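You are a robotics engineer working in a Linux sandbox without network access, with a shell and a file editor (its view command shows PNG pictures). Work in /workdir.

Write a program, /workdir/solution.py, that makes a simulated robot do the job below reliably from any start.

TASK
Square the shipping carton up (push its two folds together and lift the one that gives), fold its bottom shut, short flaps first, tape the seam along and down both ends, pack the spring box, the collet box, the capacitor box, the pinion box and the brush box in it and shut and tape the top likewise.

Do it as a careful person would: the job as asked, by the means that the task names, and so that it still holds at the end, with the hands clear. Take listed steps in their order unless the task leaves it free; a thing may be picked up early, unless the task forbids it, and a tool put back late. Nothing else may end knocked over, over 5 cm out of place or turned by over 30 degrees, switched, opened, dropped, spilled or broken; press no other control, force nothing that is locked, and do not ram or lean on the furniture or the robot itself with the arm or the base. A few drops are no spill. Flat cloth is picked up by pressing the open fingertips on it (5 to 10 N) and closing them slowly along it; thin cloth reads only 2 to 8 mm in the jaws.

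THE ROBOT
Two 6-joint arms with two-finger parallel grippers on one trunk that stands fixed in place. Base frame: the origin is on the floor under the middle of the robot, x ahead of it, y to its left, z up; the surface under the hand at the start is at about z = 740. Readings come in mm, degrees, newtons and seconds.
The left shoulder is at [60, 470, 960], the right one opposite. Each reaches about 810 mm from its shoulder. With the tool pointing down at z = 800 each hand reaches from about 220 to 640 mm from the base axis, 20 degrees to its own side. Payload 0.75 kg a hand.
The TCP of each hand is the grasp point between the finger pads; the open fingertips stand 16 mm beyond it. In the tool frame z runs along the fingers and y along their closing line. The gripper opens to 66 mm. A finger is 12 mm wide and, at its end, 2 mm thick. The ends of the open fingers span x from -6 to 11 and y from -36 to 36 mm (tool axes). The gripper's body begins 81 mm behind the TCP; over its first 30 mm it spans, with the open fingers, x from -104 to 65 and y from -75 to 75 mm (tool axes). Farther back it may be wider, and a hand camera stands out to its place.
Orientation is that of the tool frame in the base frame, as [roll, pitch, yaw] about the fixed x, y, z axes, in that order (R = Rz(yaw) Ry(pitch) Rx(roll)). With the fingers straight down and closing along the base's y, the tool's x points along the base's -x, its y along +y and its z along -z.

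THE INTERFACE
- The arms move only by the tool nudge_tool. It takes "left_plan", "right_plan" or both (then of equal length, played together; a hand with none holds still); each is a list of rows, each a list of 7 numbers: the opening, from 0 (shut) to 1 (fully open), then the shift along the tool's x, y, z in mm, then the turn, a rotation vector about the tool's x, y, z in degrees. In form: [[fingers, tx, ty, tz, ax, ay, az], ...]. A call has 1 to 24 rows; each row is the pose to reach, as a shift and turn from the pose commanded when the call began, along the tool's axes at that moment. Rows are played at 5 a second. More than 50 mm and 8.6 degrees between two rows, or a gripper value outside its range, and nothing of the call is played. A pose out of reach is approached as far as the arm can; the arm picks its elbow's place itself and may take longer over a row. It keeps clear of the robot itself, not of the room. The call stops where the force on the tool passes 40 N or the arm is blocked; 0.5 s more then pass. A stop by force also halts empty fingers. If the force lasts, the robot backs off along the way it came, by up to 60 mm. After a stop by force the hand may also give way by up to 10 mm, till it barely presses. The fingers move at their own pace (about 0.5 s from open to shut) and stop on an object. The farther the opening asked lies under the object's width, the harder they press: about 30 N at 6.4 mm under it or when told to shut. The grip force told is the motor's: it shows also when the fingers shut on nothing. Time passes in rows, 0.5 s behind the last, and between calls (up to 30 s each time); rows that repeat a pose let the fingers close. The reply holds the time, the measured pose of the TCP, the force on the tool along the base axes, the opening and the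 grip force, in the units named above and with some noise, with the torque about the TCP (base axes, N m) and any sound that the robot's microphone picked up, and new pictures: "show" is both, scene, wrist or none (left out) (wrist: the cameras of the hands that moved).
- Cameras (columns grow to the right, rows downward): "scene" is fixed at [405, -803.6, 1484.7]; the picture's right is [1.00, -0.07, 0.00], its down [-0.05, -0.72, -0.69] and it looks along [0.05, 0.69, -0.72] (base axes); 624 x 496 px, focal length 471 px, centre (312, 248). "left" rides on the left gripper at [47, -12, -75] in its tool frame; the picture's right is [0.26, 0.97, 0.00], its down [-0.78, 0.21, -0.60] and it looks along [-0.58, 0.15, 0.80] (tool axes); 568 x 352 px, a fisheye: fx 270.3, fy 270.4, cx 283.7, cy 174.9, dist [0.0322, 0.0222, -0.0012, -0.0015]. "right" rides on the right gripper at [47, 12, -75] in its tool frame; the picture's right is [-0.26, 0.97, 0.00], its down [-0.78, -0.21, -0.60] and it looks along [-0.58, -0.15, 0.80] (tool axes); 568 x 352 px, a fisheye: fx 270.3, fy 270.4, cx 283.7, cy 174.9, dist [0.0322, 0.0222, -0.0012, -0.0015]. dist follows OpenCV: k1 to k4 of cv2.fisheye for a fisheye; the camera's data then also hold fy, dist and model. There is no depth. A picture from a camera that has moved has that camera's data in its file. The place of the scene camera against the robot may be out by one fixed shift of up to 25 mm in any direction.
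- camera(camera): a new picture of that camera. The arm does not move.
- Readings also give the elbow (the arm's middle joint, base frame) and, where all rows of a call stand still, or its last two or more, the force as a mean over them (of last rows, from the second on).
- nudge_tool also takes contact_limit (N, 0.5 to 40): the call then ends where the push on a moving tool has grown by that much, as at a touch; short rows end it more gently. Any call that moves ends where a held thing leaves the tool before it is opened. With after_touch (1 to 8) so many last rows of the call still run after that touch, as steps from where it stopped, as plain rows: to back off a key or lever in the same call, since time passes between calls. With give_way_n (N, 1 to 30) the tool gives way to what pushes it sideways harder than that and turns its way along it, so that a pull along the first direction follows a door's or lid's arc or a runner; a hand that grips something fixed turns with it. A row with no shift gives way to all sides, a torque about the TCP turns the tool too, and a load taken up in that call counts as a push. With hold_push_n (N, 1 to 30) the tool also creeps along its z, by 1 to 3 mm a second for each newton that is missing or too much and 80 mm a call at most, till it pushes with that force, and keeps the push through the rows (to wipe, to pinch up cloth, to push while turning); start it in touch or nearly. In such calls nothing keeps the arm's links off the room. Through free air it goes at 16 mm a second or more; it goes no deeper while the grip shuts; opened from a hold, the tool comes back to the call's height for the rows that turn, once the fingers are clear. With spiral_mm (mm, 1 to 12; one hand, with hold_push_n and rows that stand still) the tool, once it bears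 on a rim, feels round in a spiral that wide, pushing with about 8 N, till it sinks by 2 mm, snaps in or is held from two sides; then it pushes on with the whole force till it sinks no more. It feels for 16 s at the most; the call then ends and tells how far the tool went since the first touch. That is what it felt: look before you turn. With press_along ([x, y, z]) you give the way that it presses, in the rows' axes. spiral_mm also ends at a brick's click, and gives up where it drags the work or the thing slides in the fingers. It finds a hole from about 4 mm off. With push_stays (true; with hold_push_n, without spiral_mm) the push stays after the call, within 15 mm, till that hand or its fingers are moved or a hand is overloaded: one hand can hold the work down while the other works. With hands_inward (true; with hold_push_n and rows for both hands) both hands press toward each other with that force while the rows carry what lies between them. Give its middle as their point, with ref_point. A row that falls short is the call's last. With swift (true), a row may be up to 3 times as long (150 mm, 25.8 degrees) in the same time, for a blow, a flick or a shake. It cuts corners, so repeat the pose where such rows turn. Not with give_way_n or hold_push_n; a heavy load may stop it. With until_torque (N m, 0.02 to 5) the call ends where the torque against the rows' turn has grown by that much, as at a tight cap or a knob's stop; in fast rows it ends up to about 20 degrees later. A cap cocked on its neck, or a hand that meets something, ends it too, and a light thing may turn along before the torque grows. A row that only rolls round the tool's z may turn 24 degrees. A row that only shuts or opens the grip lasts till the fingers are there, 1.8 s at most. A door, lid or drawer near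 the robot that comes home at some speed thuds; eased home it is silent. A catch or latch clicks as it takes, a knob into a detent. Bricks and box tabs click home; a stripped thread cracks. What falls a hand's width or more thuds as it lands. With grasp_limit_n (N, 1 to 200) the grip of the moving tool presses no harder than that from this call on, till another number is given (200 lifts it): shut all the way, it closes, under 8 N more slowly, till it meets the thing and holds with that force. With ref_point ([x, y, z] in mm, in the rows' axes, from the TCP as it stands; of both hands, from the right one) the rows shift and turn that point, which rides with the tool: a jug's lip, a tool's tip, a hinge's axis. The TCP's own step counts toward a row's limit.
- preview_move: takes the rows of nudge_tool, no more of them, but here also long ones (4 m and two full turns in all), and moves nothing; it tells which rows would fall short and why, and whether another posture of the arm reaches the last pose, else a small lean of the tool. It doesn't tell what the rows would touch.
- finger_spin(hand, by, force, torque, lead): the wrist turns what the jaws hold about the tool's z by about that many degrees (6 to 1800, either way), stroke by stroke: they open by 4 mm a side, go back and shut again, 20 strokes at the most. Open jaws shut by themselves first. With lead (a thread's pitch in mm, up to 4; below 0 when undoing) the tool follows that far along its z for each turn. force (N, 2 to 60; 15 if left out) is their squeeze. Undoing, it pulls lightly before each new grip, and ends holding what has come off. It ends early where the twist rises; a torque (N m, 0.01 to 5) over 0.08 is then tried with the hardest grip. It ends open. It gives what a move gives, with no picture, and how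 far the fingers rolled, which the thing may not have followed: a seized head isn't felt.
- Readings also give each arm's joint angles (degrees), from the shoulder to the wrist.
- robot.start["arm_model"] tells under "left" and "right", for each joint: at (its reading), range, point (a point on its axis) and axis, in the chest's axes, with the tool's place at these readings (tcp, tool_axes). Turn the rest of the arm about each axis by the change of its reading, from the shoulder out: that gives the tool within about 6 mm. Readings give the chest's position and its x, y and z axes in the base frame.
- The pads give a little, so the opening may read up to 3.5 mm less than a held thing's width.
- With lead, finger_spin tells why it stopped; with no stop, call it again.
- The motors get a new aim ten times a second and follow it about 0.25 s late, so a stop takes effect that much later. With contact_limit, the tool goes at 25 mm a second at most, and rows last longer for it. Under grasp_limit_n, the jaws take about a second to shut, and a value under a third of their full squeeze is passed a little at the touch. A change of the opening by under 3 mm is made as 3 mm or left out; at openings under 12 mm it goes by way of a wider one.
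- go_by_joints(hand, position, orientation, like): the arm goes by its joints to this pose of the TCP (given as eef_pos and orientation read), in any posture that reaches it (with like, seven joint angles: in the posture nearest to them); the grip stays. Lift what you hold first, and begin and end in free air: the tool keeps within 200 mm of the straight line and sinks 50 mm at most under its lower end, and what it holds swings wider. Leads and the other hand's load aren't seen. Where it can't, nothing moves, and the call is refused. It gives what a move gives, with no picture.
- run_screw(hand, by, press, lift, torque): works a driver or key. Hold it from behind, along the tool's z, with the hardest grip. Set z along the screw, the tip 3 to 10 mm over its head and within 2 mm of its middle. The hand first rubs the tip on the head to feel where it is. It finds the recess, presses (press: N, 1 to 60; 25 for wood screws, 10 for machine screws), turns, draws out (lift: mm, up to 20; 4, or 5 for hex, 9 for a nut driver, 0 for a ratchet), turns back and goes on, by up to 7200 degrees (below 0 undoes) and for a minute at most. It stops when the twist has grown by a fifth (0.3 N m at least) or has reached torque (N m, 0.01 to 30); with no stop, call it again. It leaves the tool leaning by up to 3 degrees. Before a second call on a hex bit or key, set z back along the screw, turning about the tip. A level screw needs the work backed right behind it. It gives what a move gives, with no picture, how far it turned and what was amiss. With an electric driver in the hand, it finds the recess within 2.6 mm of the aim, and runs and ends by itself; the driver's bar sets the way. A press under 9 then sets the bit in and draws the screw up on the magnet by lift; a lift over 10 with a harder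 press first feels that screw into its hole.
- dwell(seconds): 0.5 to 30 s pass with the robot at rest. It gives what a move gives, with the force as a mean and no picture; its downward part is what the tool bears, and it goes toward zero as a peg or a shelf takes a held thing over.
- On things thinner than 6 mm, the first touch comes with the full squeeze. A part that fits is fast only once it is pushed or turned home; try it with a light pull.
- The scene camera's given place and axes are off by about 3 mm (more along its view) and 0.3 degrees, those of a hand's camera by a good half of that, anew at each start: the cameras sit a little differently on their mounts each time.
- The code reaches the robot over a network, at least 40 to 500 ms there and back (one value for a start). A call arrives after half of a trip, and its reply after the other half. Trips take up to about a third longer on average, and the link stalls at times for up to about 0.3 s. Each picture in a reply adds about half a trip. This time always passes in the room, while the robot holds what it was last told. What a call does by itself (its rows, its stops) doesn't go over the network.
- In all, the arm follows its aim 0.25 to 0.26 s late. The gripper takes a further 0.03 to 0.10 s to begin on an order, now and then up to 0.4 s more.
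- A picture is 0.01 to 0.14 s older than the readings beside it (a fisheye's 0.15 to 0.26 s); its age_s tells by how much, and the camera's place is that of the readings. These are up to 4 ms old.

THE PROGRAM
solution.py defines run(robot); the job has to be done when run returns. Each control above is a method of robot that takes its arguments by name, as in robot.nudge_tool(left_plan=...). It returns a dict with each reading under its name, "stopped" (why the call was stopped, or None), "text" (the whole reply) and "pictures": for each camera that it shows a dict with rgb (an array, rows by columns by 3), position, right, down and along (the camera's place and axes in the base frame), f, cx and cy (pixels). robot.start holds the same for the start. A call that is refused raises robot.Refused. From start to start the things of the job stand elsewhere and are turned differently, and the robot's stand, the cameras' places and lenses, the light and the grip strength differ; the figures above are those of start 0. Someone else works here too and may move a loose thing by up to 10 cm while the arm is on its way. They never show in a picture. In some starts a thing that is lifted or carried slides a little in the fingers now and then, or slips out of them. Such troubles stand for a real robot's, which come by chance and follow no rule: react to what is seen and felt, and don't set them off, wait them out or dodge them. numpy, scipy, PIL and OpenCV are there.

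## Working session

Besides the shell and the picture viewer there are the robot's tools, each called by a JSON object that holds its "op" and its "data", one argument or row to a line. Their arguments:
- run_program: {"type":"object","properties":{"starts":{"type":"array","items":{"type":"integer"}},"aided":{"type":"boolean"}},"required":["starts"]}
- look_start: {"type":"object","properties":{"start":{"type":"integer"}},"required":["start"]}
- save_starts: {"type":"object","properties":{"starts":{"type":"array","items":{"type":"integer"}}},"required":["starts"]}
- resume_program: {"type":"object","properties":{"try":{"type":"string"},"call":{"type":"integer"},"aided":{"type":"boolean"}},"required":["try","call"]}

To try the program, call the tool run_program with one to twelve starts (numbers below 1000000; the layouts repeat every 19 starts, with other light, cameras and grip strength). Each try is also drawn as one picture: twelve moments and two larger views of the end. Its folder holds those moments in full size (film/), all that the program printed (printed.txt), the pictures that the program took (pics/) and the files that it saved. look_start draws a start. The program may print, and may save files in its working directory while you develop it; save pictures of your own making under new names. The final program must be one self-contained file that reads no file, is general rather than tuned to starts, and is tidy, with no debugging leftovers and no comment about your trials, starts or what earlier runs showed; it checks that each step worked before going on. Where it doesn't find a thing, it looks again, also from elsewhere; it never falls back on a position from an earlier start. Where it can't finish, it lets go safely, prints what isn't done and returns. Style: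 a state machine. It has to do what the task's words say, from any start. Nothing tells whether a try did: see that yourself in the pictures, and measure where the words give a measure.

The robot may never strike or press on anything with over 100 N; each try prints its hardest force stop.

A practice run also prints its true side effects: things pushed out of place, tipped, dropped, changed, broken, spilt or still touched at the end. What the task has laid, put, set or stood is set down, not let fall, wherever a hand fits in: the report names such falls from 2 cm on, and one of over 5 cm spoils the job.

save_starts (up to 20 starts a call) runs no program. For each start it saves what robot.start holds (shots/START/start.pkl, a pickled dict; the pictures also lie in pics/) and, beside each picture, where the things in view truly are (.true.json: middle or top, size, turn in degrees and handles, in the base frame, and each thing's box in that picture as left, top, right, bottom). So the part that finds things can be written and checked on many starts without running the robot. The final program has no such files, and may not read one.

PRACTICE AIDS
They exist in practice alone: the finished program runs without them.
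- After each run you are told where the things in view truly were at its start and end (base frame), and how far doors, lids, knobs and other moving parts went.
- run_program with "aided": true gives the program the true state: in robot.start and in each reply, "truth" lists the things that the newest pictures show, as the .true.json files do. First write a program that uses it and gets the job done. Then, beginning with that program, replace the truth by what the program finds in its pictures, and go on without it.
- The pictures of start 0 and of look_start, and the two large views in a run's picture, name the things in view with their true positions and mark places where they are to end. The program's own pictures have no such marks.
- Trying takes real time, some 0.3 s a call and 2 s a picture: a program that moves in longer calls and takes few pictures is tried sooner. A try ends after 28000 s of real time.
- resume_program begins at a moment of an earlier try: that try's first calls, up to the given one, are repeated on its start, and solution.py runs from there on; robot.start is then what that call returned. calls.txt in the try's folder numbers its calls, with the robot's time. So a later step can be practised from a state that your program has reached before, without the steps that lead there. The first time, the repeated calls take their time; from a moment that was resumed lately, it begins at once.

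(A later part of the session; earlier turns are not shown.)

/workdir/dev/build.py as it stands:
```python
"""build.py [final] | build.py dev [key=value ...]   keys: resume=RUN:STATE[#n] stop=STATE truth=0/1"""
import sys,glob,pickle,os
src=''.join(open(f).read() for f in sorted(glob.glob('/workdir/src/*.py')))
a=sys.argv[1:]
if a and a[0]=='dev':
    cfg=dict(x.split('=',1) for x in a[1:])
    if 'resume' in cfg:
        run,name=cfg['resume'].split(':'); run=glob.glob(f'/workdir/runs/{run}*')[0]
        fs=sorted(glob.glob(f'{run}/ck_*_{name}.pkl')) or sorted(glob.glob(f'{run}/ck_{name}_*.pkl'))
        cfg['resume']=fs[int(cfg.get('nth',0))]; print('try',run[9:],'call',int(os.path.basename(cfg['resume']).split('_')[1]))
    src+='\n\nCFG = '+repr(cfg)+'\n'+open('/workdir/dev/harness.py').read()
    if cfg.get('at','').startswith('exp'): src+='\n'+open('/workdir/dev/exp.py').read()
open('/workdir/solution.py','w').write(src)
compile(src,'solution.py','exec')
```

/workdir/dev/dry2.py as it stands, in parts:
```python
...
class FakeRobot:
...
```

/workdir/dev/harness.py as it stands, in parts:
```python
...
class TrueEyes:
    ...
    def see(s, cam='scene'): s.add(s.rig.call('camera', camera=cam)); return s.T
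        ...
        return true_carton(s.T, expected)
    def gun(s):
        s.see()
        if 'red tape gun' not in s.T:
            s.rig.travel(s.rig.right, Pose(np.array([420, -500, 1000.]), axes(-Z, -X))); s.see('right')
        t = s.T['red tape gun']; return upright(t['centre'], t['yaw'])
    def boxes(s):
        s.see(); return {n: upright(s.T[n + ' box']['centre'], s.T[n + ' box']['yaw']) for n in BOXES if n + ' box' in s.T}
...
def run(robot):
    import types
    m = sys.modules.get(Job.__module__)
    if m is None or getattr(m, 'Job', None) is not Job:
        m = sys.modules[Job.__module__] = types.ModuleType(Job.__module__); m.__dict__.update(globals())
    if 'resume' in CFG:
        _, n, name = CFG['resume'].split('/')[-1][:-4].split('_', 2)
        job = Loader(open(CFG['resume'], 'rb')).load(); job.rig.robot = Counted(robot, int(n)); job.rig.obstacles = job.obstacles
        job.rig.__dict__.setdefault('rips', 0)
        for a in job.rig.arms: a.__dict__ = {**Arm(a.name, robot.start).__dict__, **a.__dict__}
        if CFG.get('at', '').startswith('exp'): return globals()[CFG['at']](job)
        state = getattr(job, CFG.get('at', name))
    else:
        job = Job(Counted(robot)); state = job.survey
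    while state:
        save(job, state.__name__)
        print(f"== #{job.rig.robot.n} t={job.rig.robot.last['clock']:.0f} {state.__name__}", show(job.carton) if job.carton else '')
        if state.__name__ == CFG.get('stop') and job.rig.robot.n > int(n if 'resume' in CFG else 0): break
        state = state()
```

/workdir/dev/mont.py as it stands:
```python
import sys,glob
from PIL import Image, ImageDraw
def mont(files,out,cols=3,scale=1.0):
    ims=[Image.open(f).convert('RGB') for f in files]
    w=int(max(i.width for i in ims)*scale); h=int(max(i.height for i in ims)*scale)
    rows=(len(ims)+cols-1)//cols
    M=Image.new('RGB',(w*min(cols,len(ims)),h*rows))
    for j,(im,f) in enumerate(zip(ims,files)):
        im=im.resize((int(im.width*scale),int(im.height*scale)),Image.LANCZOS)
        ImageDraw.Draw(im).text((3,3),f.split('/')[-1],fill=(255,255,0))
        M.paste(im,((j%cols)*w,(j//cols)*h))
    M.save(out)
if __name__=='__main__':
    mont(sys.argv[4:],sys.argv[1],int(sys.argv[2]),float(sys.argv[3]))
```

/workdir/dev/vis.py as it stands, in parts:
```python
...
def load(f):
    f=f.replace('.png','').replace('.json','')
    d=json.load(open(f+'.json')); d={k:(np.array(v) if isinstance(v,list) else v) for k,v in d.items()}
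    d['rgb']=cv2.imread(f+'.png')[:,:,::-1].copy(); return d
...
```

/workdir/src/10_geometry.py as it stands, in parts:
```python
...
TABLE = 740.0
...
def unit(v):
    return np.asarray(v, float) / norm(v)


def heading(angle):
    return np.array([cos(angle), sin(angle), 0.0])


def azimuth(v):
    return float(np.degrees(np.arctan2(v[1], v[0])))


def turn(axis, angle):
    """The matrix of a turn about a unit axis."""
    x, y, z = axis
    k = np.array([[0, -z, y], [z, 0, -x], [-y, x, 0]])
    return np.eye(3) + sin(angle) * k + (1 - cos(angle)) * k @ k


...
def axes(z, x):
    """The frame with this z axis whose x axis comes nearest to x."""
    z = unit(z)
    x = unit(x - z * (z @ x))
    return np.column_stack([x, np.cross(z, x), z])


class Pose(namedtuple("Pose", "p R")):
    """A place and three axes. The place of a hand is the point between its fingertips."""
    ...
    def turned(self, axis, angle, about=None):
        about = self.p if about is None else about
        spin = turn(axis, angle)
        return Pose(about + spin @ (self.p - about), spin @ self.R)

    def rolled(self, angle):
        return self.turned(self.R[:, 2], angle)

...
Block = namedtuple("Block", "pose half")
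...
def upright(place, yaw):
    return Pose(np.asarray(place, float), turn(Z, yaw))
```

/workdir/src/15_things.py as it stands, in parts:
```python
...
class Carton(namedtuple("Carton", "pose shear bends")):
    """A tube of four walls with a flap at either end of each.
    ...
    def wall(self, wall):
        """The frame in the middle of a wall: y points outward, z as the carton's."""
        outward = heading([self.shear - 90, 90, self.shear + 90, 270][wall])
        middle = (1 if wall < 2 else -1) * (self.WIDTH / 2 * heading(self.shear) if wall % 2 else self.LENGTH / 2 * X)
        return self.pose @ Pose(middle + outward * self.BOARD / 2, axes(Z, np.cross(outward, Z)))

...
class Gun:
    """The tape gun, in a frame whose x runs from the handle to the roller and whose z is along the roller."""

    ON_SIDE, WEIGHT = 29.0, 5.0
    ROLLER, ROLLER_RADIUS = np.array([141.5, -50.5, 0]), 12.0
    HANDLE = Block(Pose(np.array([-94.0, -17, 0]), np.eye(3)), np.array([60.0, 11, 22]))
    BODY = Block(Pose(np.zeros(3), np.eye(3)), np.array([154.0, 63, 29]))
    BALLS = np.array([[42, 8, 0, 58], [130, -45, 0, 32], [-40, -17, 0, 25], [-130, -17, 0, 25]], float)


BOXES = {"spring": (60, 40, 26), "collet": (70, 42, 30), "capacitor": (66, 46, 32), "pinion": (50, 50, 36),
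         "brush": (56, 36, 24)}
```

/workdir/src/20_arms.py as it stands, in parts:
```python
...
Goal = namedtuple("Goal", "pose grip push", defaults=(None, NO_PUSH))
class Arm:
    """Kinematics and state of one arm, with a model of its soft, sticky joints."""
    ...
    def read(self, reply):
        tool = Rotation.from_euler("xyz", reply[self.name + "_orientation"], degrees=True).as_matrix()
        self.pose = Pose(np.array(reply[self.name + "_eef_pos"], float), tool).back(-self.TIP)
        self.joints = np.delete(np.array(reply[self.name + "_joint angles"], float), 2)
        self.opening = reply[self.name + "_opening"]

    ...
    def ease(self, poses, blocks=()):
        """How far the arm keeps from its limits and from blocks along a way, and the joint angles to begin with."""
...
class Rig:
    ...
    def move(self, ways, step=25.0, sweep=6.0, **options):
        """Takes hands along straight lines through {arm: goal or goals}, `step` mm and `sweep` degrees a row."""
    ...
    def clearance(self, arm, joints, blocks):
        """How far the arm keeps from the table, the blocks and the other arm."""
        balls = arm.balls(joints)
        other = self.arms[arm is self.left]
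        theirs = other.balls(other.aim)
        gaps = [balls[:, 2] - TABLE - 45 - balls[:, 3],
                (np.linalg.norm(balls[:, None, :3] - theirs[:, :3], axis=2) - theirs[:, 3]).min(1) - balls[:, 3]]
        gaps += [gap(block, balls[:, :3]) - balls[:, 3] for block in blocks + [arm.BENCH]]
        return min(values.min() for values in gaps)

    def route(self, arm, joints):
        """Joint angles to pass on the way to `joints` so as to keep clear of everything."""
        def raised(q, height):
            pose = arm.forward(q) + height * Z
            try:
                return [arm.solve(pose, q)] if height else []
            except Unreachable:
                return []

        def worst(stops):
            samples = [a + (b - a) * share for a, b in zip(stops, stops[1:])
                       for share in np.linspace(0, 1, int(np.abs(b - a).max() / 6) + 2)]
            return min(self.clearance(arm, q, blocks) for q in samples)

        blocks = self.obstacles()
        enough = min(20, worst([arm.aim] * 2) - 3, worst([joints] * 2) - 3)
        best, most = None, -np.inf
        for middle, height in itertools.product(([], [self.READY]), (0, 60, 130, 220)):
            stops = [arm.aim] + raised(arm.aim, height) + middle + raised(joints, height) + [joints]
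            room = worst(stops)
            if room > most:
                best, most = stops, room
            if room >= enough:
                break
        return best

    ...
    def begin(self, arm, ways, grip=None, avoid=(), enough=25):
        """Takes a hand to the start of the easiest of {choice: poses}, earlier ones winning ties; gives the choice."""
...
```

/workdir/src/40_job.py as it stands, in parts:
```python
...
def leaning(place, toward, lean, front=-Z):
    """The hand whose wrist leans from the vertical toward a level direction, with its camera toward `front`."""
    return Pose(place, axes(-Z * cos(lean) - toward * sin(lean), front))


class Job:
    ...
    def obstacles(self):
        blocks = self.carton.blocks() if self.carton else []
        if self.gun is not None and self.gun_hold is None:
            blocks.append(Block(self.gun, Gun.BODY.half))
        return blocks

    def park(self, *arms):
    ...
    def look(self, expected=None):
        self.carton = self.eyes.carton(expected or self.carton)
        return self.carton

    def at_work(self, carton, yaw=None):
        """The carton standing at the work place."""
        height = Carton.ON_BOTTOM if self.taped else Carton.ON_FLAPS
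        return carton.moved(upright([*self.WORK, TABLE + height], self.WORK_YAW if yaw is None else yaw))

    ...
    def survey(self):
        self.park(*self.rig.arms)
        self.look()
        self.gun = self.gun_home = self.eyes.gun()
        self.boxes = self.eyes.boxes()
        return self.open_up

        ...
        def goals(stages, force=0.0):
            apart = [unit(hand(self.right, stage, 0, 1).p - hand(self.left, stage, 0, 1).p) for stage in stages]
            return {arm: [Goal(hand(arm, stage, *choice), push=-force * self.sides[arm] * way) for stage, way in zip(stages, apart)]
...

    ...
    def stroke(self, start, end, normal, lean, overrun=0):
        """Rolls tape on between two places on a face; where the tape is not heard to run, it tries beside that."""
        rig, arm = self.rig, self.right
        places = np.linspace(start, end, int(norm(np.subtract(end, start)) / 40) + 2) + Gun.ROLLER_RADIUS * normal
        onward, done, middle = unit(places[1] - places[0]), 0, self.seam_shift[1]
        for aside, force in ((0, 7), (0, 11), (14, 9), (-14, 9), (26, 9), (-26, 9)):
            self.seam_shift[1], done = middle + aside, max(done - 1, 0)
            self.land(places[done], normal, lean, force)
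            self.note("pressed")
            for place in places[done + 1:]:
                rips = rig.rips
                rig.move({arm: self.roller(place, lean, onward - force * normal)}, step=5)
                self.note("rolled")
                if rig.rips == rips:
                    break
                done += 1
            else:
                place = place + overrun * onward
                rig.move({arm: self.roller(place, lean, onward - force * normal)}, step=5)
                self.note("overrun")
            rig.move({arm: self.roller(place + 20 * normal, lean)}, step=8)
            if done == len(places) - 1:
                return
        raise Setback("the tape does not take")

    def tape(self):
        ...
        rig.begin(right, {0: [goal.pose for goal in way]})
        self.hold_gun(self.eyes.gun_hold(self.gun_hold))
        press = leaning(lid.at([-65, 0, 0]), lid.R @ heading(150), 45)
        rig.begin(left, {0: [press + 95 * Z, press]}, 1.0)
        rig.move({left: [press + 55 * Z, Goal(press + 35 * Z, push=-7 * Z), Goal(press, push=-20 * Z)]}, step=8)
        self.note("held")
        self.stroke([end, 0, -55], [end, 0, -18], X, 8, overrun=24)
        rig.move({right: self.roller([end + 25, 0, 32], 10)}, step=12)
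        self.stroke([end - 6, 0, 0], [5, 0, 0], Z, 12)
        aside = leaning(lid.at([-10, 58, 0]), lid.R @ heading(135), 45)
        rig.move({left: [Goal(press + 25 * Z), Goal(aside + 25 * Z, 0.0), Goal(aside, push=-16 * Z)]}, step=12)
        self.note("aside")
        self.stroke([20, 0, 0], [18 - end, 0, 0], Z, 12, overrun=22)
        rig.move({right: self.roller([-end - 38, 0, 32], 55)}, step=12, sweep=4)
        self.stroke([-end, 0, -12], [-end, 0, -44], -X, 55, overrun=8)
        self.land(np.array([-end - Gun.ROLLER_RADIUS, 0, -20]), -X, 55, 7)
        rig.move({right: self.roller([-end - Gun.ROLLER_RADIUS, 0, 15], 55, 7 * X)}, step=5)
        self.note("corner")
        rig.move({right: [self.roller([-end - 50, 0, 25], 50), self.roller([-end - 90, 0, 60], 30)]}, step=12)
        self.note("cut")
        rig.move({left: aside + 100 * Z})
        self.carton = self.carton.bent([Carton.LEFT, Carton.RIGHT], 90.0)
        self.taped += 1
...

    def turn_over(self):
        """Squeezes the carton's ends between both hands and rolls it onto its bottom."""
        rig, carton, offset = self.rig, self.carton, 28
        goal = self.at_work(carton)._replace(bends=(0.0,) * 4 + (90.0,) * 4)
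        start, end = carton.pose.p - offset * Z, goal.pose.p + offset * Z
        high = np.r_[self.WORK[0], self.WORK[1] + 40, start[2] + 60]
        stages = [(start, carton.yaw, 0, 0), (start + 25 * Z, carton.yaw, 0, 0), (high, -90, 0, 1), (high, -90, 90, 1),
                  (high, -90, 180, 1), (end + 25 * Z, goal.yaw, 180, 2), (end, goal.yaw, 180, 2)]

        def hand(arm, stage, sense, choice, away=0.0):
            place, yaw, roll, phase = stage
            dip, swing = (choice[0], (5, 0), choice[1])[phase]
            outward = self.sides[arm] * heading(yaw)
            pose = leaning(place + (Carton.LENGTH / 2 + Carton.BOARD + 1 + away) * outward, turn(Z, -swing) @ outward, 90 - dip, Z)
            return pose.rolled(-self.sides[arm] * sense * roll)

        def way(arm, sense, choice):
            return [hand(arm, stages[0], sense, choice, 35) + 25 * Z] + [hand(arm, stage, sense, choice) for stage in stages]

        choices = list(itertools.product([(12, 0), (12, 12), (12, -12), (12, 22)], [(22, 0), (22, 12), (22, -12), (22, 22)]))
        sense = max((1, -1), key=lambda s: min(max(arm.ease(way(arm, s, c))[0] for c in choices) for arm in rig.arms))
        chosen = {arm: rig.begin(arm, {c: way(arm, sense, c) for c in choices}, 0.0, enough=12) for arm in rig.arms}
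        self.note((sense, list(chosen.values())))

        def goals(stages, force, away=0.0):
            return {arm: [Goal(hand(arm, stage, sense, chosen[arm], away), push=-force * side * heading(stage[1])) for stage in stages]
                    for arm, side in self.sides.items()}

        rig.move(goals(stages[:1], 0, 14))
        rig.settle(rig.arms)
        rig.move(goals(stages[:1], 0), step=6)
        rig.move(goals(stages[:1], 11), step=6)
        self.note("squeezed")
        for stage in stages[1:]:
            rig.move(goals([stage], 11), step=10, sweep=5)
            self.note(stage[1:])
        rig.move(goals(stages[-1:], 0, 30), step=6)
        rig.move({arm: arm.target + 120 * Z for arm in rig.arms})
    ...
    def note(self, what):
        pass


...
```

```bash
cd /workdir && head -22 runs/075_start18/printed.txt | cut -c1-170; sed -n '/^183/,$p' runs/075_start18/calls.txt | cut -c1-150
```

```text
== #125 t=455 tape C[ 444 -139  864] y-48 t0 w88 b89/53/89/53
   hold [-51.9 -17.6 -10.3] z [ 85.8   1.4 -51.4] slope 31
#132 held r[-1 -1  3]o22 C[ 444 -139  864] y-48 t0 w88 b90/89/90/90 roller[147  -2  79] lean6 hold[-51 -17 -11] s31
#137 pressed r[-1  0  0]o23  roller[126   1 -56] lean12 hold[-53 -19 -11] s31
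#138 rolled r[-1 -3 -3]o23  roller[126  -3 -22] lean13 hold[-53 -18 -11] s31 rip
#139 overrun r[-23  29   7]o22 C[ 445 -138  864] y-48 t0 w88 b90/89/90/90 roller[62 11 12] lean5 hold[-53 -17 -10] s29 rip
#145 pressed r[-5 -2  0]o22  roller[88 -1 12] lean12 hold[-54 -17 -11] s29 rip
#146 rolled r[-3 -2  0]o22  roller[54 -2 12] lean12 hold[-54 -17 -11] s30 rip
#147 rolled r[-3 -2  0]o22  roller[20 -3 12] lean12 hold[-54 -17 -11] s30 rip
#148 rolled r[-4 -1  0]o22  roller[-15  -1  12] lean12 hold[-54 -17 -11] s29 rip
#149 overrun r[-4 -1  0]o22  roller[-13  -2  12] lean12 hold[-55 -17 -11] s30
#151 aside r[-4  0  6]o22 C[ 444 -138  864] y-49 t0 w88 b90/89/90/90 roller[-15   1  37] lean12 hold[-55 -17 -11] s30
#157 pressed r[ 0 -2  1]o22  roller[ 6  2 12] lean12 hold[-55 -17 -10] s30 rip
#158 rolled r[-1 -3  0]o22  roller[-34  -2  12] lean12 hold[-55 -17 -11] s30 rip
#159 rolled r[ 0 -3  0]o22  roller[-70  -3  12] lean13 hold[-55 -17 -11] s31 rip
#160 rolled r[-7  2 -7]o22  roller[-119   -9    5] lean12 hold[-55 -17 -12] s30 rip
#161 overrun r[ -5  -1 -11]o22  roller[-139  -11    0] lean12 hold[-55 -18 -12] s30
#171 pressed r[-1  1 -3]o23 C[ 444 -139  864] y-48 t0 w88 b90/90/90/90 roller[-126    4  -29] lean51 hold[-60 -16 -11] s29 rip rip
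#172 rolled r[-2  2 -6]o23  roller[-126    2  -65] lean50 hold[-60 -16 -12] s30 rip
#173 overrun r[-2  1 -5]o24  roller[-125    0  -72] lean50 hold[-61 -16 -12] s30
#179 corner r[ 22 -15  11]o23 C[ 445 -139  864] y-48 t0 w88 b90/90/90/90 roller[-95  11  12] lean51 hold[-60 -16 -12] s30 rip rip
#180 cut r[-1  1  3]o23  roller[-215   34   54] lean23 hold[-59 -17 -12] s32 snap
183 592.2 s nudge_tool
184 594.0 s nudge_tool
185 599.8 s nudge_tool
186 605.2 s nudge_tool
187 608.0 s nudge_tool
188 611.5 s nudge_tool
189 614.8 s nudge_tool
190 616.3 s nudge_tool
191 618.0 s nudge_tool
192 620.9 s nudge_tool
193 624.8 s nudge_tool
194 628.6 s nudge_tool
195 628.9 s camera
196 632.7 s nudge_tool
197 636.3 s nudge_tool
198 640.8 s nudge_tool
199 644.8 s nudge_tool
200 650.5 s nudge_tool
201 652.2 s nudge_tool
202 653.5 s nudge_tool
```

View /workdir/runs/075_start18/film.png

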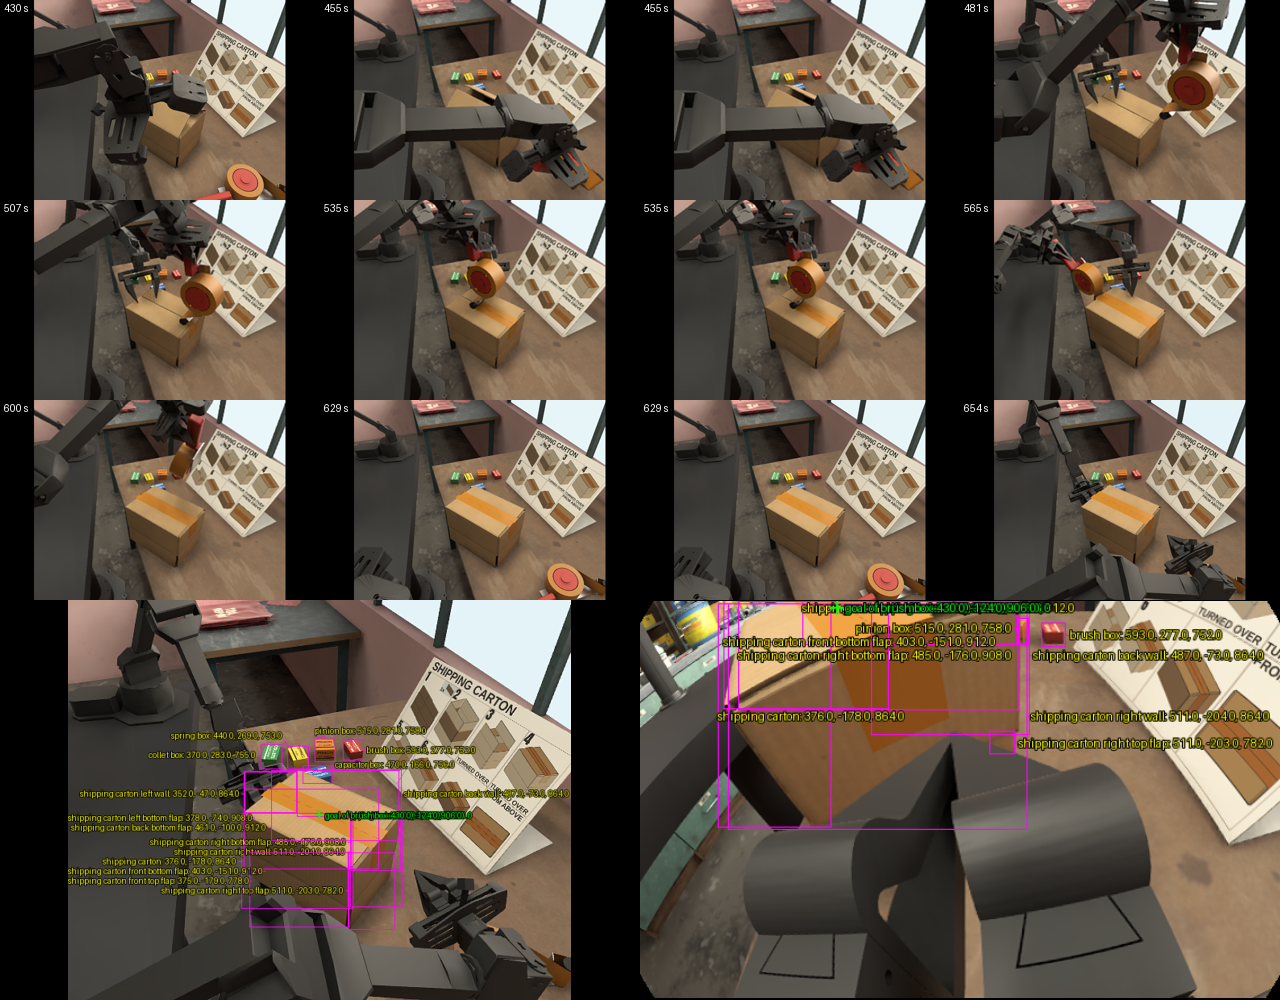

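```bash
cd /workdir && python - <<'EOF'
s=open('src/20_arms.py').read()
s=s.replace('''        """How far the arm keeps from the table, the blocks and the other arm."""''','''        """How far the arm keeps from the table, the other arm and each block."""''')
s=s.replace("        return min(values.min() for values in gaps)","        return np.array([values.min() for values in gaps])")
s=s.replace('''            return min(self.clearance(arm, q, blocks) for q in samples)

        blocks = self.obstacles()
        enough = min(20, worst([arm.aim] * 2) - 3, worst([joints] * 2) - 3)
''','''            return min((self.clearance(arm, q, blocks) - enough).min() for q in samples)

        blocks = self.obstacles()
        enough = np.minimum(np.minimum(self.clearance(arm, arm.aim, blocks), self.clearance(arm, joints, blocks)) - 3, 25)
''')
s=s.replace("            if room >= enough:\n                break","            if room >= 0:\n                break")
open('src/20_arms.py','w').write(s)

s=open('src/15_things.py').read()
s=s.replace('''    BODY = Block(Pose(np.zeros(3), np.eye(3)), np.array([154.0, 63, 29]))
''','''    HEAD = Block(Pose(np.array([60.0, 0, 0]), np.eye(3)), np.array([94.0, 63, 29]))
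''')
open('src/15_things.py','w').write(s)

s=open('src/40_job.py').read()
s=s.replace('''        blocks = self.carton.blocks() if self.carton else []
        if self.gun is not None and self.gun_hold is None:
            blocks.append(Block(self.gun, Gun.BODY.half))
        return blocks
''','''        return (self.carton.blocks() if self.carton else []) + self.clutter()

    def clutter(self):
        """The table and the loose things on it."""
        blocks = [Block(upright([600, 0, TABLE - 50], 0), np.array([400.0, 900, 50]))]
        blocks += [Block(pose, np.array(BOXES[name]) / 2) for name, pose in self.boxes.items()]
        if self.gun is not None and self.gun_hold is None:
            blocks += [Block(self.gun @ part.pose, part.half) for part in (Gun.HANDLE, Gun.HEAD)]
        return blocks
''')
s=s.replace('''        onward, done, middle = unit(places[1] - places[0]), 0, self.seam_shift[1]
''','''        onward, done, middle = unit(places[1] - places[0]), 0, self.seam_shift[1]
        self.seam_shift = middle * Y
''')
s=s.replace("self.stroke([end - 6, 0, 0], [5, 0, 0], Z, 12)","self.stroke([end - 10, 0, 0], [5, 0, 0], Z, 12)")
s=s.replace("self.stroke([20, 0, 0], [18 - end, 0, 0], Z, 12, overrun=22)","self.stroke([20, 0, 0], [18 - end, 0, 0], Z, 12, overrun=20)")
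s=s.replace("self.stroke([-end, 0, -12], [-end, 0, -44], -X, 55, overrun=8)","self.stroke([-end, 0, -8], [-end, 0, -38], -X, 55, overrun=12)")
a=s.index("    def turn_over(self):"); b=s.index("        def goals(stages, force, away=0.0):")
s=s[:a]+'''    def turn_over(self):
        """Squeezes the carton's ends between both hands and rolls it onto its bottom."""
        rig, carton, offset = self.rig, self.carton, 30
        goal = self.at_work(carton, -55)._replace(bends=(0.0,) * 4 + (90.0,) * 4)
        start, end = carton.pose.p - offset * Z, goal.pose.p + offset * Z
        high = np.r_[self.WORK[0], self.WORK[1] + 40, start[2] + 65]
        stages = [(start, carton.yaw, 0, 0), (start + 25 * Z, carton.yaw, 0, 0), (high, -90, 0, 1), (high, -90, 90, 1),
                  (high, -90, 180, 1), (end + 25 * Z, goal.yaw, 180, 2), (end, goal.yaw, 180, 2)]

        def hand(arm, stage, sense, choice, away=0.0):
            place, yaw, roll, phase = stage
            dip, swing = (choice[0], (10, 0), choice[1])[phase]
            outward = self.sides[arm] * heading(yaw)
            pose = leaning(place + (Carton.LENGTH / 2 + Carton.BOARD + 1 + away) * outward, turn(Z, -swing) @ outward, 90 - dip)
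            return pose.rolled(self.sides[arm] * sense * (90 - roll))

        def way(arm, sense, choice):
            touch = hand(arm, stages[0], sense, choice, 25)
            return [touch + 130 * Z, touch] + [hand(arm, stage, sense, choice) for stage in stages]

        slants = [(18, 10), (18, 22), (24, 8), (24, 20), (30, 0), (30, 12)]
        choices, clutter = list(itertools.product(slants, slants)), self.clutter()
        sense = max((1, -1), key=lambda s: min(max(arm.ease(way(arm, s, c), clutter)[0] for c in choices) for arm in rig.arms))
        chosen = {arm: rig.begin(arm, {c: way(arm, sense, c) for c in choices}, 0.0, clutter, enough=18) for arm in rig.arms}
        self.note((sense, list(chosen.values())))

'''+s[b:]
s=s.replace("        rig.move(goals(stages[:1], 0, 14))\n","        rig.move(goals(stages[:1], 0, 22))\n")
open('src/40_job.py','w').write(s)
s=open('dev/harness.py').read()
s=s.replace("    def gun(s):\n        s.see()","    def gun(s):\n        s.T.pop('red tape gun', None); s.see()")
open('dev/harness.py','w').write(s)
EOF
cd dev && time python dry2.py 18
```

```text
survey         []
open_up       llim=21 []
stand_up      rbench=18 rlim=17 rq5=29 [(35, 20, -55, 1)]
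square_up     arms=0 llim=19 lq5=29 rlean=9 rlim=18 [[(44, 1), (0, 1)]]
crease_short  rlim=18 [(24, 0, -1), (-24, 16, 1)]
fold_short    llim=16 rlean=8 rlim=9 []
fold_long     lcart=18 llim=24 lq5=24 [[(-50, 15), (25, 25)], (0.0, 30)]
take_gun      rlim=10 rz=-109 []
tape          arms=5 llean=10 llim=8 rlean=2 rlim=9 []
put_gun       rlim=9 rz=-116 [[0.0, 0.0, 0.0, 0]]
18 turn_over FAIL the right arm's joints end before [   2.   52.   51. -113. -105.  -20.]
real	0m5.450s
user	0m5.418s
sys	0m0.084s
```

```bash
cd /workdir/dev && cat > an8.py <<'EOF'
from dry2 import *
r=FakeRobot(18); L,R=Arm('left',r.start),Arm('right',r.start)
W=np.array([445,-160.]); start=np.r_[W,834]; end=np.r_[W,820]; 
gun=upright([617,-394,769],-11); cl=[Block(upright([600, 0, TABLE - 50], 0), np.array([400.0, 900, 50]))]+[Block(gun@p.pose,p.half) for p in(Gun.HANDLE,Gun.HEAD)]
def hand(side,stage,sense,c,base):
    place,yaw,roll,ph=stage; dip,swing=(c[0],(10,0),c[1])[ph]; out=side*heading(yaw)
    return leaning(place+115*out,turn(Z,-swing)@out,90-dip).rolled(base-side*sense*roll)
sl=[(18, 10), (18, 22), (24, 8), (24, 20), (30, 0), (30, 12),(12,25),(24,-15)]
for ym in(-90,-75):
  high=np.r_[445,-120,900]
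  st=[(start,-47,0,0),(start+25*Z,-47,0,0),(high,ym,0,1),(high,ym,90,1),(high,ym,180,1),(end+25*Z,-55,180,2),(end,-55,180,2)]
  for a,s in((L,-1),(R,1)):
    for sense in(1,-1):
      out=[]
      for base in(0,45,90,135,180,225,270,315):
        res=[(a.ease([hand(s,x,sense,c,base) for x in st],cl),c) for c in itertools.product(sl,sl[::2])]
        (e,q),c=max(res,key=lambda r:r[0][0]); out.append(f'{base}:{e:.0f}{c}'.replace(' ',''))
      print(ym,a.name,sense,*out)
EOF
python an8.py
```

```text
-90 left 1 0:8((18,10),(18,10)) 45:-186((18,10),(18,10)) 90:24((12,25),(12,25)) 135:24((12,25),(12,25)) 180:23((12,25),(12,25)) 225:-187((18,10),(18,10)) 270:24((12,25),(18,10)) 315:24((12,25),(18,10))
-90 left -1 0:14((24,20),(18,10)) 45:-185((18,10),(18,10)) 90:24((12,25),(18,10)) 135:24((12,25),(18,10)) 180:13((24,20),(18,10)) 225:-186((18,10),(18,10)) 270:24((12,25),(12,25)) 315:24((12,25),(12,25))
-90 right 1 0:-18((24,20),(30,0)) 45:9((18,22),(30,0)) 90:9((18,22),(30,0)) 135:-188((18,22),(18,10)) 180:11((30,12),(18,10)) 225:18((24,20),(24,8)) 270:16((24,20),(30,0)) 315:-187((18,22),(18,10))
-90 right -1 0:-17((18,10),(30,0)) 45:16((18,22),(30,0)) 90:16((24,20),(30,0)) 135:-188((18,22),(18,10)) 180:10((30,12),(18,10)) 225:14((24,20),(24,8)) 270:9((30,12),(30,0)) 315:-187((18,22),(18,10))
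-75 left 1 0:8((18,10),(18,10)) 45:20((18,22),(12,25)) 90:24((12,25),(12,25)) 135:24((12,25),(12,25)) 180:23((12,25),(12,25)) 225:19((18,10),(18,10)) 270:24((12,25),(18,10)) 315:24((12,25),(18,10))
-75 left -1 0:14((24,20),(18,10)) 45:19((18,10),(18,10)) 90:24((12,25),(18,10)) 135:24((12,25),(18,10)) 180:13((24,20),(18,10)) 225:20((18,22),(12,25)) 270:24((12,25),(12,25)) 315:24((12,25),(12,25))
-75 right 1 0:-18((18,10),(30,0)) 45:9((24,20),(30,0)) 90:9((18,22),(30,0)) 135:3((24,8),(18,10)) 180:11((30,12),(18,10)) 225:18((24,20),(24,8)) 270:16((24,20),(30,0)) 315:2((18,10),(30,0))
-75 right -1 0:-17((18,10),(30,0)) 45:16((30,12),(30,0)) 90:16((24,20),(30,0)) 135:2((24,8),(18,10)) 180:10((30,12),(18,10)) 225:14((24,20),(24,8)) 270:9((24,20),(30,0)) 315:3((18,10),(30,0))
```

```bash
cd /workdir && python - <<'EOF'
s=open('src/40_job.py').read()
a=s.index("        def hand(arm, stage, sense, choice, away=0.0):"); b=s.index("        rig.move(goals(stages[:1], 0, 22))")
s=s[:a]+'''        def hand(arm, stage, choice, away=0.0):
            place, yaw, roll, phase = stage
            first, last, facing = choice
            dip, swing = (first, (10, 0), last)[phase]
            outward = self.sides[arm] * heading(yaw)
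            pose = leaning(place + (Carton.LENGTH / 2 + Carton.BOARD + 1 + away) * outward, turn(Z, -swing) @ outward, 90 - dip)
            return pose.rolled(facing - self.sides[arm] * roll)

        def way(arm, choice):
            touch = hand(arm, stages[0], choice, 25)
            return [touch + 130 * Z, touch] + [hand(arm, stage, choice) for stage in stages]

        slants = [(18, 10), (18, 22), (24, 20), (30, 0), (30, 12)]
        choices = list(itertools.product(slants, slants, (90, -90)))
        chosen = {arm: rig.begin(arm, {c: way(arm, c) for c in choices}, 0.0, self.clutter(), enough=18) for arm in rig.arms}
        self.note(list(chosen.values()))

        def goals(stages, force, away=0.0):
            return {arm: [Goal(hand(arm, stage, chosen[arm], away), push=-force * side * heading(stage[1])) for stage in stages]
                    for arm, side in self.sides.items()}

'''+s[b:]
s=s.replace('''(high, -90, 0, 1), (high, -90, 90, 1),
                  (high, -90, 180, 1), (end''','''(high, -85, 0, 1), (high, -85, 90, 1),
                  (high, -85, 180, 1), (end''')
s=s.replace("        self.look()\n        return self.splay\n","        self.look()\n        return self.place\n")
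open('src/40_job.py','w').write(s)
EOF
cd dev && time python dry2.py 18 | tail -9; cd ..; python dev/build.py dev resume=075:turn_over stop=crease_short
```

```text
turn_over     lbench=25 llim=5 lq5=22 rcart=27 rlim=4 [[((18, 22), (18, 10), 90), ((24, 20), (18, 10), -90)], (-45.0, 0, 0)]
place          [(0, 0, 0, 1)]
splay         llim=19 lq5=23 [(0, -40), (-55, -85)]
crease_short  rlim=23 [(0, 0, -1), (0, 8, 1)]
fold_short    llim=11 lq5=30 rlean=2 rlim=9 []
fold_long     llim=14 rlim=16 [[(-40, 20), (25, 25)], (-50.0, 30)]
take_gun      rlim=10 rz=-109 []
tape          arms=5 llean=4 llim=2 lq5=25 rlim=9 rz=26 []
put_gun       rlim=9 rz=-116 [[0.0, 0.0, 0.0, 0]]
try runs/075_start18 call 197
real	0m7.664s
user	0m7.819s
sys	0m0.048s
```

```bash
cd /workdir && sed -i "s/        job.rig.__dict__.setdefault('rips', 0)/        if job.gun is not None and job.gun.p[2] > 800: job.gun = job.gun_home/" dev/harness.py && python dev/build.py dev resume=075:turn_over stop=crease_short
```

```text
try runs/075_start18 call 197
```

{"op": "resume_program", "data": {
  "try": "runs/075_start18",
  "call": 197,
  "aided": true
}}

```text
start 18: the program ran to its end; ended at 812 s after 54 calls; force stops 0; side effects: none; picture: runs/076_start18/film.png
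truly, at the start (base frame, mm): shipping carton middle [463.0, -45.0, 742.0], turned -90.0 degrees; spring box middle [440.0, 269.0, 753.0], turned -82.0 degrees; shipping carton inside top [421.0, -45.0, 818.0], turned -90.0 degrees; collet box middle [370.0, 283.0, 755.0], turned -106.0 degrees; capacitor box middle [462.0, 148.0, 756.0], turned -169.0 degrees; pinion box middle [515.0, 281.0, 758.0], turned -7.0 degrees; brush box middle [593.0, 277.0, 752.0], turned 98.0 degrees; shipping carton front bottom flap middle [377.0, -44.0, 742.0], turned to 0.0 degrees (shut 90.0, open 0.0); shipping carton back bottom flap middle [376.0, -194.0, 751.0], turned to 0.0 degrees (shut 90.0, open 0.0); shipping carton left bottom flap middle [381.0, -9.0, 748.0], turned to 0.0 degrees (shut 90.0, open 0.0); shipping carton right bottom flap middle [380.0, -229.0, 744.0], turned to -0.0 degrees (shut 90.0, open 0.0); shipping carton left wall middle [463.0, -10.0, 748.0], turned to 2.0 degrees (shut 90.0, open 0.0); shipping carton back wall middle [462.0, -195.0, 751.0], turned to 178.0 degrees (shut 90.0, open 0.0); shipping carton right wall middle [462.0, -230.0, 744.0], turned to 2.0 degrees (shut 90.0, open 0.0); shipping carton front top flap middle [550.0, -45.0, 742.0], turned to 0.0 degrees (shut 90.0, open 0.0); shipping carton left top flap middle [546.0, -10.0, 748.0], turned to 0.0 degrees (shut 90.0, open 0.0)
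truly, at the end (base frame, mm): shipping carton middle [495.0, -109.0, 790.0], turned -47.0 degrees; spring box middle [440.0, 269.0, 753.0], turned -82.0 degrees; shipping carton inside top [438.0, -161.0, 748.0], turned -47.0 degrees; collet box middle [370.0, 283.0, 755.0], turned -106.0 degrees; capacitor box middle [470.0, 166.0, 756.0], turned -168.0 degrees; pinion box middle [515.0, 281.0, 758.0], turned -7.0 degrees; brush box middle [593.0, 277.0, 752.0], turned 98.0 degrees; shipping carton back top flap middle [364.0, -237.0, 863.0], turned to -51.4 degrees (shut 90.0, open 0.0); shipping carton left top flap middle [364.0, -80.0, 873.0], turned to -1.4 degrees (shut 90.0, open 0.0); shipping carton right top flap middle [517.0, -245.0, 873.0], turned to -0.0 degrees (shut 90.0, open 0.0); shipping carton back wall middle [386.0, -217.0, 791.0], turned to 92.1 degrees (shut 90.0, open 0.0); shipping carton front top flap middle [516.0, -89.0, 863.0], turned to -48.8 degrees (shut 90.0, open 0.0); shipping carton left wall middle [364.0, -81.0, 790.0], turned to 87.9 degrees (shut 90.0, open 0.0); shipping carton right wall middle [516.0, -245.0, 790.0], turned to 87.9 degrees (shut 90.0, open 0.0); shipping carton back bottom flap middle [413.0, -192.0, 742.0], turned to 89.7 degrees (shut 90.0, open 0.0); shipping carton left bottom flap middle [391.0, -108.0, 746.0], turned to 89.7 degrees (shut 90.0, open 0.0)
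truly, parts that move: shipping carton front bottom flap turns from 90 (shut) to 0 (open) degrees: 0 at the start, 0 to 90.3 on the way, 90 at the end; shipping carton back bottom flap turns from 90 (shut) to 0 (open) degrees: 0 at the start, 0 to 89.7 on the way, 89.7 at the end; shipping carton left bottom flap turns from 90 (shut) to 0 (open) degrees: 0 at the start, 0 to 90 on the way, 89.7 at the end; shipping carton right bottom flap turns from 90 (shut) to 0 (open) degrees: -0 at the start, -0 to 90 on the way, 89.7 at the end; shipping carton left wall turns from 90 (shut) to 0 (open) degrees: 2 at the start, 2 to 87.9 on the way, 87.9 at the end; shipping carton back wall turns from 90 (shut) to 0 (open) degrees: 178 at the start, 92.1 to 178 on the way, 92.1 at the end; shipping carton right wall turns from 90 (shut) to 0 (open) degrees: 2 at the start, 2 to 87.9 on the way, 87.9 at the end; shipping carton front top flap turns from 90 (shut) to 0 (open) degrees: 0 at the start, -83.8 to 1.1 on the way, -48.8 at the end
== #197 t=636 turn_over C[ 444 -135  864] y-48 t0 w88 b90/90/90/90
#201 [((18, 22), (18, 22), 90), ((24, 20), (18, 22), -90)] l[-1 -1  4]o0 r[0 0 6]o0 
#205 squeezed l[4 1 0]o0 r[-4  3 -4]o0 
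#206 (-47.671593515168645, 0, 0) l[ 5  3 -6]o0 r[-5  3 -5]o0 C[ 442 -135  865] y-49 t1 w88 b90/90/90/90
#207 (-85, 0, 1) l[-3 -2  0]o0 r[-2  5 -4]o0 C[ 422 -123  897] y-82 t3 w88 b90/90/90/90
#208 (-85, 90, 1) l[-2 -2  1]o0 r[-1  2 -3]o0 C[ 432 -124  877] y-81 t20 w88 b90/90/90/90
#209 (-85, 180, 1) l[-2 -3  1]o0 r[-2  3 -3]o0 C[ 463 -119  882] y-82 t25 w92 b-0/1/-1/1
#210 (-55.0, 180, 2) l[6 2 1]o0 r[-5  3  0]o0 C[ 469 -143  828] y-60 t32 w92 b-0/90/-1/1
#211 (-55.0, 180, 2) l[3 0 3]o0 r[-4  3  0]o0 C[ 467 -143  814] y-57 t20 w92 b-0/90/-1/1
== #220 t=712 place C[ 459 -137  791] y-54 t1 w92 b-0/1/-1/1
#221 (0, 0, 0, 1) r[0 0 3]o66 C[ 459 -137  791] y-54 t1 w92 b-0/1/-1/1
#222 around r[1 0 3]o66 
#224 pinched r[ 0 -1  1]o3 C[ 458 -138  791] y-54 t0 w92 b-0/1/-1/1
#225 carried r[ 1 -1  1]o2 C[ 443 -165  795] y-46 t3 w92 b-0/1/-1/-2
== #233 t=744 splay C[ 443 -163  791] y-46 t1 w92 b-0/1/-1/1
#241 (0, -40) l[-11  -8  -3]o0 r[-2  5 -1]o0 C[ 440 -163  791] y-48 t0 w92 b-0/-35/-1/-35
#242 (-55, -85) l[-1 -3  8]o0 r[-3  4 -1]o0 C[ 440 -163  790] y-47 t0 w92 b-0/-83/-2/-87
== #251 t=812 crease_short C[ 440 -163  790] y-47 t0 w92 b-0/-49/-1/-51
```

```bash
cd /workdir && python - <<'EOF'
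s=open('src/40_job.py').read()
a=s.index("        def hand(arm, stage, choice, away=0.0):"); b=s.index("        def way(arm, choice):")
s=s[:a]+'''        def hand(arm, stage, choice, away=0.0):
            """The pads grip only while their closing line lies along the wall."""
            place, yaw, roll, phase = stage
            first, last, slant, facing = choice
            outward = self.sides[arm] * heading(yaw)
            square = Pose(place + (Carton.LENGTH / 2 + Carton.BOARD + 1 + away) * outward, axes(-outward, facing * Z))
            square = square.turned(heading(yaw), roll).rolled(slant)
            return square.turned(square.R[:, 1], -facing * (first, 0, -last)[phase])

'''+s[b:]
s=s.replace('''        slants = [(18, 10), (18, 22), (24, 20), (30, 0), (30, 12)]
        choices = list(itertools.product(slants, slants, (90, -90)))
''','''        choices = list(itertools.product((24, 33), (24, 33), (0, 25, -25, 45, -45), (1, -1)))
''')
open('src/40_job.py','w').write(s)
EOF
cd dev && DBG= python dry2.py 18 | tail -9|head -2
```

```text
turn_over     lbench=14 lflips=2 llim=7 rcart=23 rlim=3 [[(33, 33, 45, 1), (33, 24, -25, 1)], (-45.0, 0, 0)]
place          [(0, 0, 0, 1)]
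```

```bash
cd /workdir && sed -i 's/itertools.product((24, 33), (24, 33), (0, 25, -25, 45, -45), (1, -1))/itertools.product((22, 30), (22, 30), (0, 20, -20, 35, -35, 50, -50), (1, -1))/; s/0.0, self.clutter(), enough=18)/0.0, self.clutter(), enough=12)/' src/40_job.py && cd dev && python dry2.py 18 | tail -9|head -1; cd ..;  python dev/build.py dev resume=075:turn_over stop=place
```

```text
turn_over     lflips=2 llim=22 rcart=23 rlim=1 [[(22, 22, -50, -1), (30, 22, -20, 1)], (-45.0, 0, 0)]
try runs/075_start18 call 197
```

{"op": "resume_program", "data": {
  "try": "runs/075_start18",
  "call": 197,
  "aided": true
}}

```text
start 18: the program ran to its end; ended at 699 s after 21 calls; force stops 0; side effects: none; picture: runs/077_start18/film.png
truly, at the start (base frame, mm): shipping carton middle [463.0, -45.0, 742.0], turned -90.0 degrees; spring box middle [440.0, 269.0, 753.0], turned -82.0 degrees; shipping carton inside top [421.0, -45.0, 818.0], turned -90.0 degrees; collet box middle [370.0, 283.0, 755.0], turned -106.0 degrees; capacitor box middle [462.0, 148.0, 756.0], turned -169.0 degrees; pinion box middle [515.0, 281.0, 758.0], turned -7.0 degrees; brush box middle [593.0, 277.0, 752.0], turned 98.0 degrees; shipping carton front bottom flap middle [377.0, -44.0, 742.0], turned to 0.0 degrees (shut 90.0, open 0.0); shipping carton back bottom flap middle [376.0, -194.0, 751.0], turned to 0.0 degrees (shut 90.0, open 0.0); shipping carton left bottom flap middle [381.0, -9.0, 748.0], turned to 0.0 degrees (shut 90.0, open 0.0); shipping carton right bottom flap middle [380.0, -229.0, 744.0], turned to -0.0 degrees (shut 90.0, open 0.0); shipping carton left wall middle [463.0, -10.0, 748.0], turned to 2.0 degrees (shut 90.0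, open 0.0); shipping carton back wall middle [462.0, -195.0, 751.0], turned to 178.0 degrees (shut 90.0, open 0.0); shipping carton right wall middle [462.0, -230.0, 744.0], turned to 2.0 degrees (shut 90.0, open 0.0); shipping carton front top flap middle [550.0, -45.0, 742.0], turned to 0.0 degrees (shut 90.0, open 0.0); shipping carton left top flap middle [546.0, -10.0, 748.0], turned to 0.0 degrees (shut 90.0, open 0.0)
truly, at the end (base frame, mm): shipping carton middle [401.0, -192.0, 895.0], turned -43.0 degrees; spring box middle [440.0, 269.0, 753.0], turned -82.0 degrees; collet box middle [370.0, 283.0, 755.0], turned -106.0 degrees; capacitor box middle [470.0, 166.0, 756.0], turned -168.0 degrees; pinion box middle [515.0, 281.0, 758.0], turned -7.0 degrees; brush box middle [593.0, 277.0, 752.0], turned 98.0 degrees; shipping carton front top flap middle [342.0, -254.0, 895.0], turned to 0.2 degrees (shut 90.0, open 0.0); shipping carton front bottom flap middle [435.0, -157.0, 857.0], turned to 90.1 degrees (shut 90.0, open 0.0); shipping carton left top flap middle [266.0, -177.0, 818.0], turned to 1.4 degrees (shut 90.0, open 0.0); shipping carton left wall middle [322.0, -117.0, 818.0], turned to 87.9 degrees (shut 90.0, open 0.0); shipping carton right top flap middle [428.0, -330.0, 819.0], turned to -0.0 degrees (shut 90.0, open 0.0); shipping carton right wall middle [485.0, -270.0, 819.0], turned to 87.9 degrees (shut 90.0, open 0.0); shipping carton back top flap middle [346.0, -258.0, 743.0], turned to 1.2 degrees (shut 90.0, open 0.0); shipping carton back wall middle [405.0, -195.0, 742.0], turned to 92.1 degrees (shut 90.0, open 0.0); red tape gun middle [619.0, -386.0, 769.0], turned 11.0 degrees
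truly, parts that move: shipping carton front bottom flap turns from 90 (shut) to 0 (open) degrees: 0 at the start, 0 to 90.1 on the way, 90.1 at the end; shipping carton back bottom flap turns from 90 (shut) to 0 (open) degrees: 0 at the start, 0 to 89.6 on the way, 89.4 at the end; shipping carton left bottom flap turns from 90 (shut) to 0 (open) degrees: 0 at the start, 0 to 89.8 on the way, 89.8 at the end; shipping carton right bottom flap turns from 90 (shut) to 0 (open) degrees: -0 at the start, -0 to 89.8 on the way, 89.8 at the end; shipping carton left wall turns from 90 (shut) to 0 (open) degrees: 2 at the start, 2 to 87.9 on the way, 87.9 at the end; shipping carton back wall turns from 90 (shut) to 0 (open) degrees: 178 at the start, 92.1 to 178 on the way, 92.1 at the end; shipping carton right wall turns from 90 (shut) to 0 (open) degrees: 2 at the start, 2 to 87.9 on the way, 87.9 at the end; shipping carton front top flap turns from 90 (shut) to 0 (open) degrees: 0 at the start, 0 to 0.2 on the way, 0.2 at the end
== #197 t=636 turn_over C[ 444 -135  864] y-48 t0 w88 b90/90/90/90
#199 [(22, 22, -35, -1), (30, 30, -20, 1)] l[-2 -1  4]o66 r[-1  0  6]o0 
#204 squeezed l[ 2  1 -1]o66 r[-2  2 -2]o0 C[ 444 -133  865] y-47 t1 w88 b90/90/90/90
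#205 (-47.671593515168645, 0, 0) l[ 2  2 -9]o66 r[-4  1 -6]o0 C[ 434 -140  875] y-46 t8 w88 b90/90/90/90
#206 (-85, 0, 1) l[-3 -2 -2]o66 r[-4  5 -4]o0 C[ 432 -122  920] y-83 t10 w88 b90/90/90/90
#207 (-85, 90, 1) l[-3 -2 -1]o66 r[-5  5 -4]o0 C[ 448 -121  873] y-87 t33 w92 b-0/0/0/90
#208 (-85, 180, 1) l[ 1  0 -3]o66 r[-4  3 -3]o0 C[ 469 -119  904] y-82 t33 w88 b90/90/90/90
#209 (-55.0, 180, 2) l[-6 -4 -4]o66 r[-4  8  1]o0 C[ 407 -190  821] y-46 t1 w88 b90/89/90/90
#210 (-55.0, 180, 2) l[-10 -11  14]o66 r[-2  8  2]o0 C[ 405 -196  818] y-43 t0 w88 b90/89/90/90
== #218 t=699 place C[ 403 -194  818] y-43 t0 w88 b90/89/90/90
```

```bash
cd /workdir && python - <<'EOF'
import json,glob
for f in ['shots/18/pics/000_right.true.json','shots/18/pics/000_scene.true.json']+sorted(glob.glob('runs/075_start18/pics/*.true.json'))[-3:]+sorted(glob.glob('runs/073_start18/pics/*.true.json'))[:2]:
    try:
        for t in json.load(open(f))['things']:
            if 'gun' in t['name']: print(f,t)
    except Exception as e: print(f,e)
EOF
ls runs/075_start18/pics runs/073_start18/pics | head -20
```

```text
runs/073_start18/pics:
162_scene.json
162_scene.png

runs/075_start18/pics:
246_scene.json
246_scene.png
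```

```bash
cd /workdir && python - <<'EOF'
import pickle,sys,glob
exec(''.join(open(f).read() for f in sorted(glob.glob('/workdir/src/*.py'))))
class TrueEyes: pass
class Loader(pickle.Unpickler):
    def find_class(s, m, n): return globals()[n] if n in globals() and not m.startswith(('numpy', 'scipy', 'builtins')) else super().find_class(m, n)
for f in sorted(glob.glob('runs/07[357]*/ck*.pkl')):
    j=Loader(open(f,'rb')).load(); print(f,j.gun_home.p,azimuth(j.gun_home.R[:,0]),j.gun.p,azimuth(j.gun.R[:,0]), j.eyes.T.get('red tape gun'))
EOF
python dev/mont.py view/m.png 2 1 runs/073_start18/film/01_434s.png runs/075_start18/film/10_629s.png
```

```text
runs/073_start18/ck_0117_take_gun.pkl [ 607. -383.  769.] 13.0 [ 607. -383.  769.] 13.0 {'name': 'red tape gun', 'centre': [607.0, -383.0, 769.0], 'size': [307.0, 125.0, 58.0], 'yaw': 13.0, 'tilt': 0, 'foot_top_z': [740.0, 798.0], 'handles': [[520.0, -421.0, 769.0]]}
runs/073_start18/ck_0125_tape.pkl [ 607. -383.  769.] 13.0 [ 607. -383.  769.] 13.0 {'name': 'red tape gun', 'centre': [602.0, -382.0, 916.0], 'size': [307.0, 125.0, 58.0], 'yaw': 14.0, 'tilt': 42, 'foot_top_z': [790.0, 1042.0], 'handles': [[538.0, -416.0, 979.0]]}
runs/075_start18/ck_0125_tape.pkl [ 607. -383.  769.] 13.0 [ 607. -383.  769.] 13.0 {'name': 'red tape gun', 'centre': [602.0, -382.0, 916.0], 'size': [307.0, 125.0, 58.0], 'yaw': 14.0, 'tilt': 42, 'foot_top_z': [790.0, 1042.0], 'handles': [[538.0, -416.0, 979.0]]}
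runs/075_start18/ck_0183_put_gun.pkl [ 607. -383.  769.] 13.0 [ 607. -383.  769.] 13.0 {'name': 'red tape gun', 'centre': [567.0, -277.0, 1142.0], 'size': [307.0, 125.0, 58.0], 'yaw': -41.0, 'tilt': 91, 'foot_top_z': [983.0, 1302.0], 'handles': [[548.0, -257.0, 1233.0]]}
runs/075_start18/ck_0197_turn_over.pkl [ 607. -383.  769.] 13.0 [ 604. -384.  925.] 14.0 {'name': 'red tape gun', 'centre': [604.0, -384.0, 925.0], 'size': [307.0, 125.0, 58.0], 'yaw': 14.0, 'tilt': 44, 'foot_top_z': [796.0, 1054.0], 'handles': [[542.0, -417.0, 989.0]]}
runs/077_start18/ck_0197_turn_over.pkl [ 607. -383.  769.] 13.0 [ 607. -383.  769.] 13.0 {'name': 'red tape gun', 'centre': [604.0, -384.0, 925.0], 'size': [307.0, 125.0, 58.0], 'yaw': 14.0, 'tilt': 44, 'foot_top_z': [796.0, 1054.0], 'handles': [[542.0, -417.0, 989.0]]}
runs/077_start18/ck_0218_place.pkl [ 607. -383.  769.] 13.0 [ 607. -383.  769.] 13.0 {'name': 'red tape gun', 'centre': [604.0, -384.0, 925.0], 'size': [307.0, 125.0, 58.0], 'yaw': 14.0, 'tilt': 44, 'foot_top_z': [796.0, 1054.0], 'handles': [[542.0, -417.0, 989.0]]}
```

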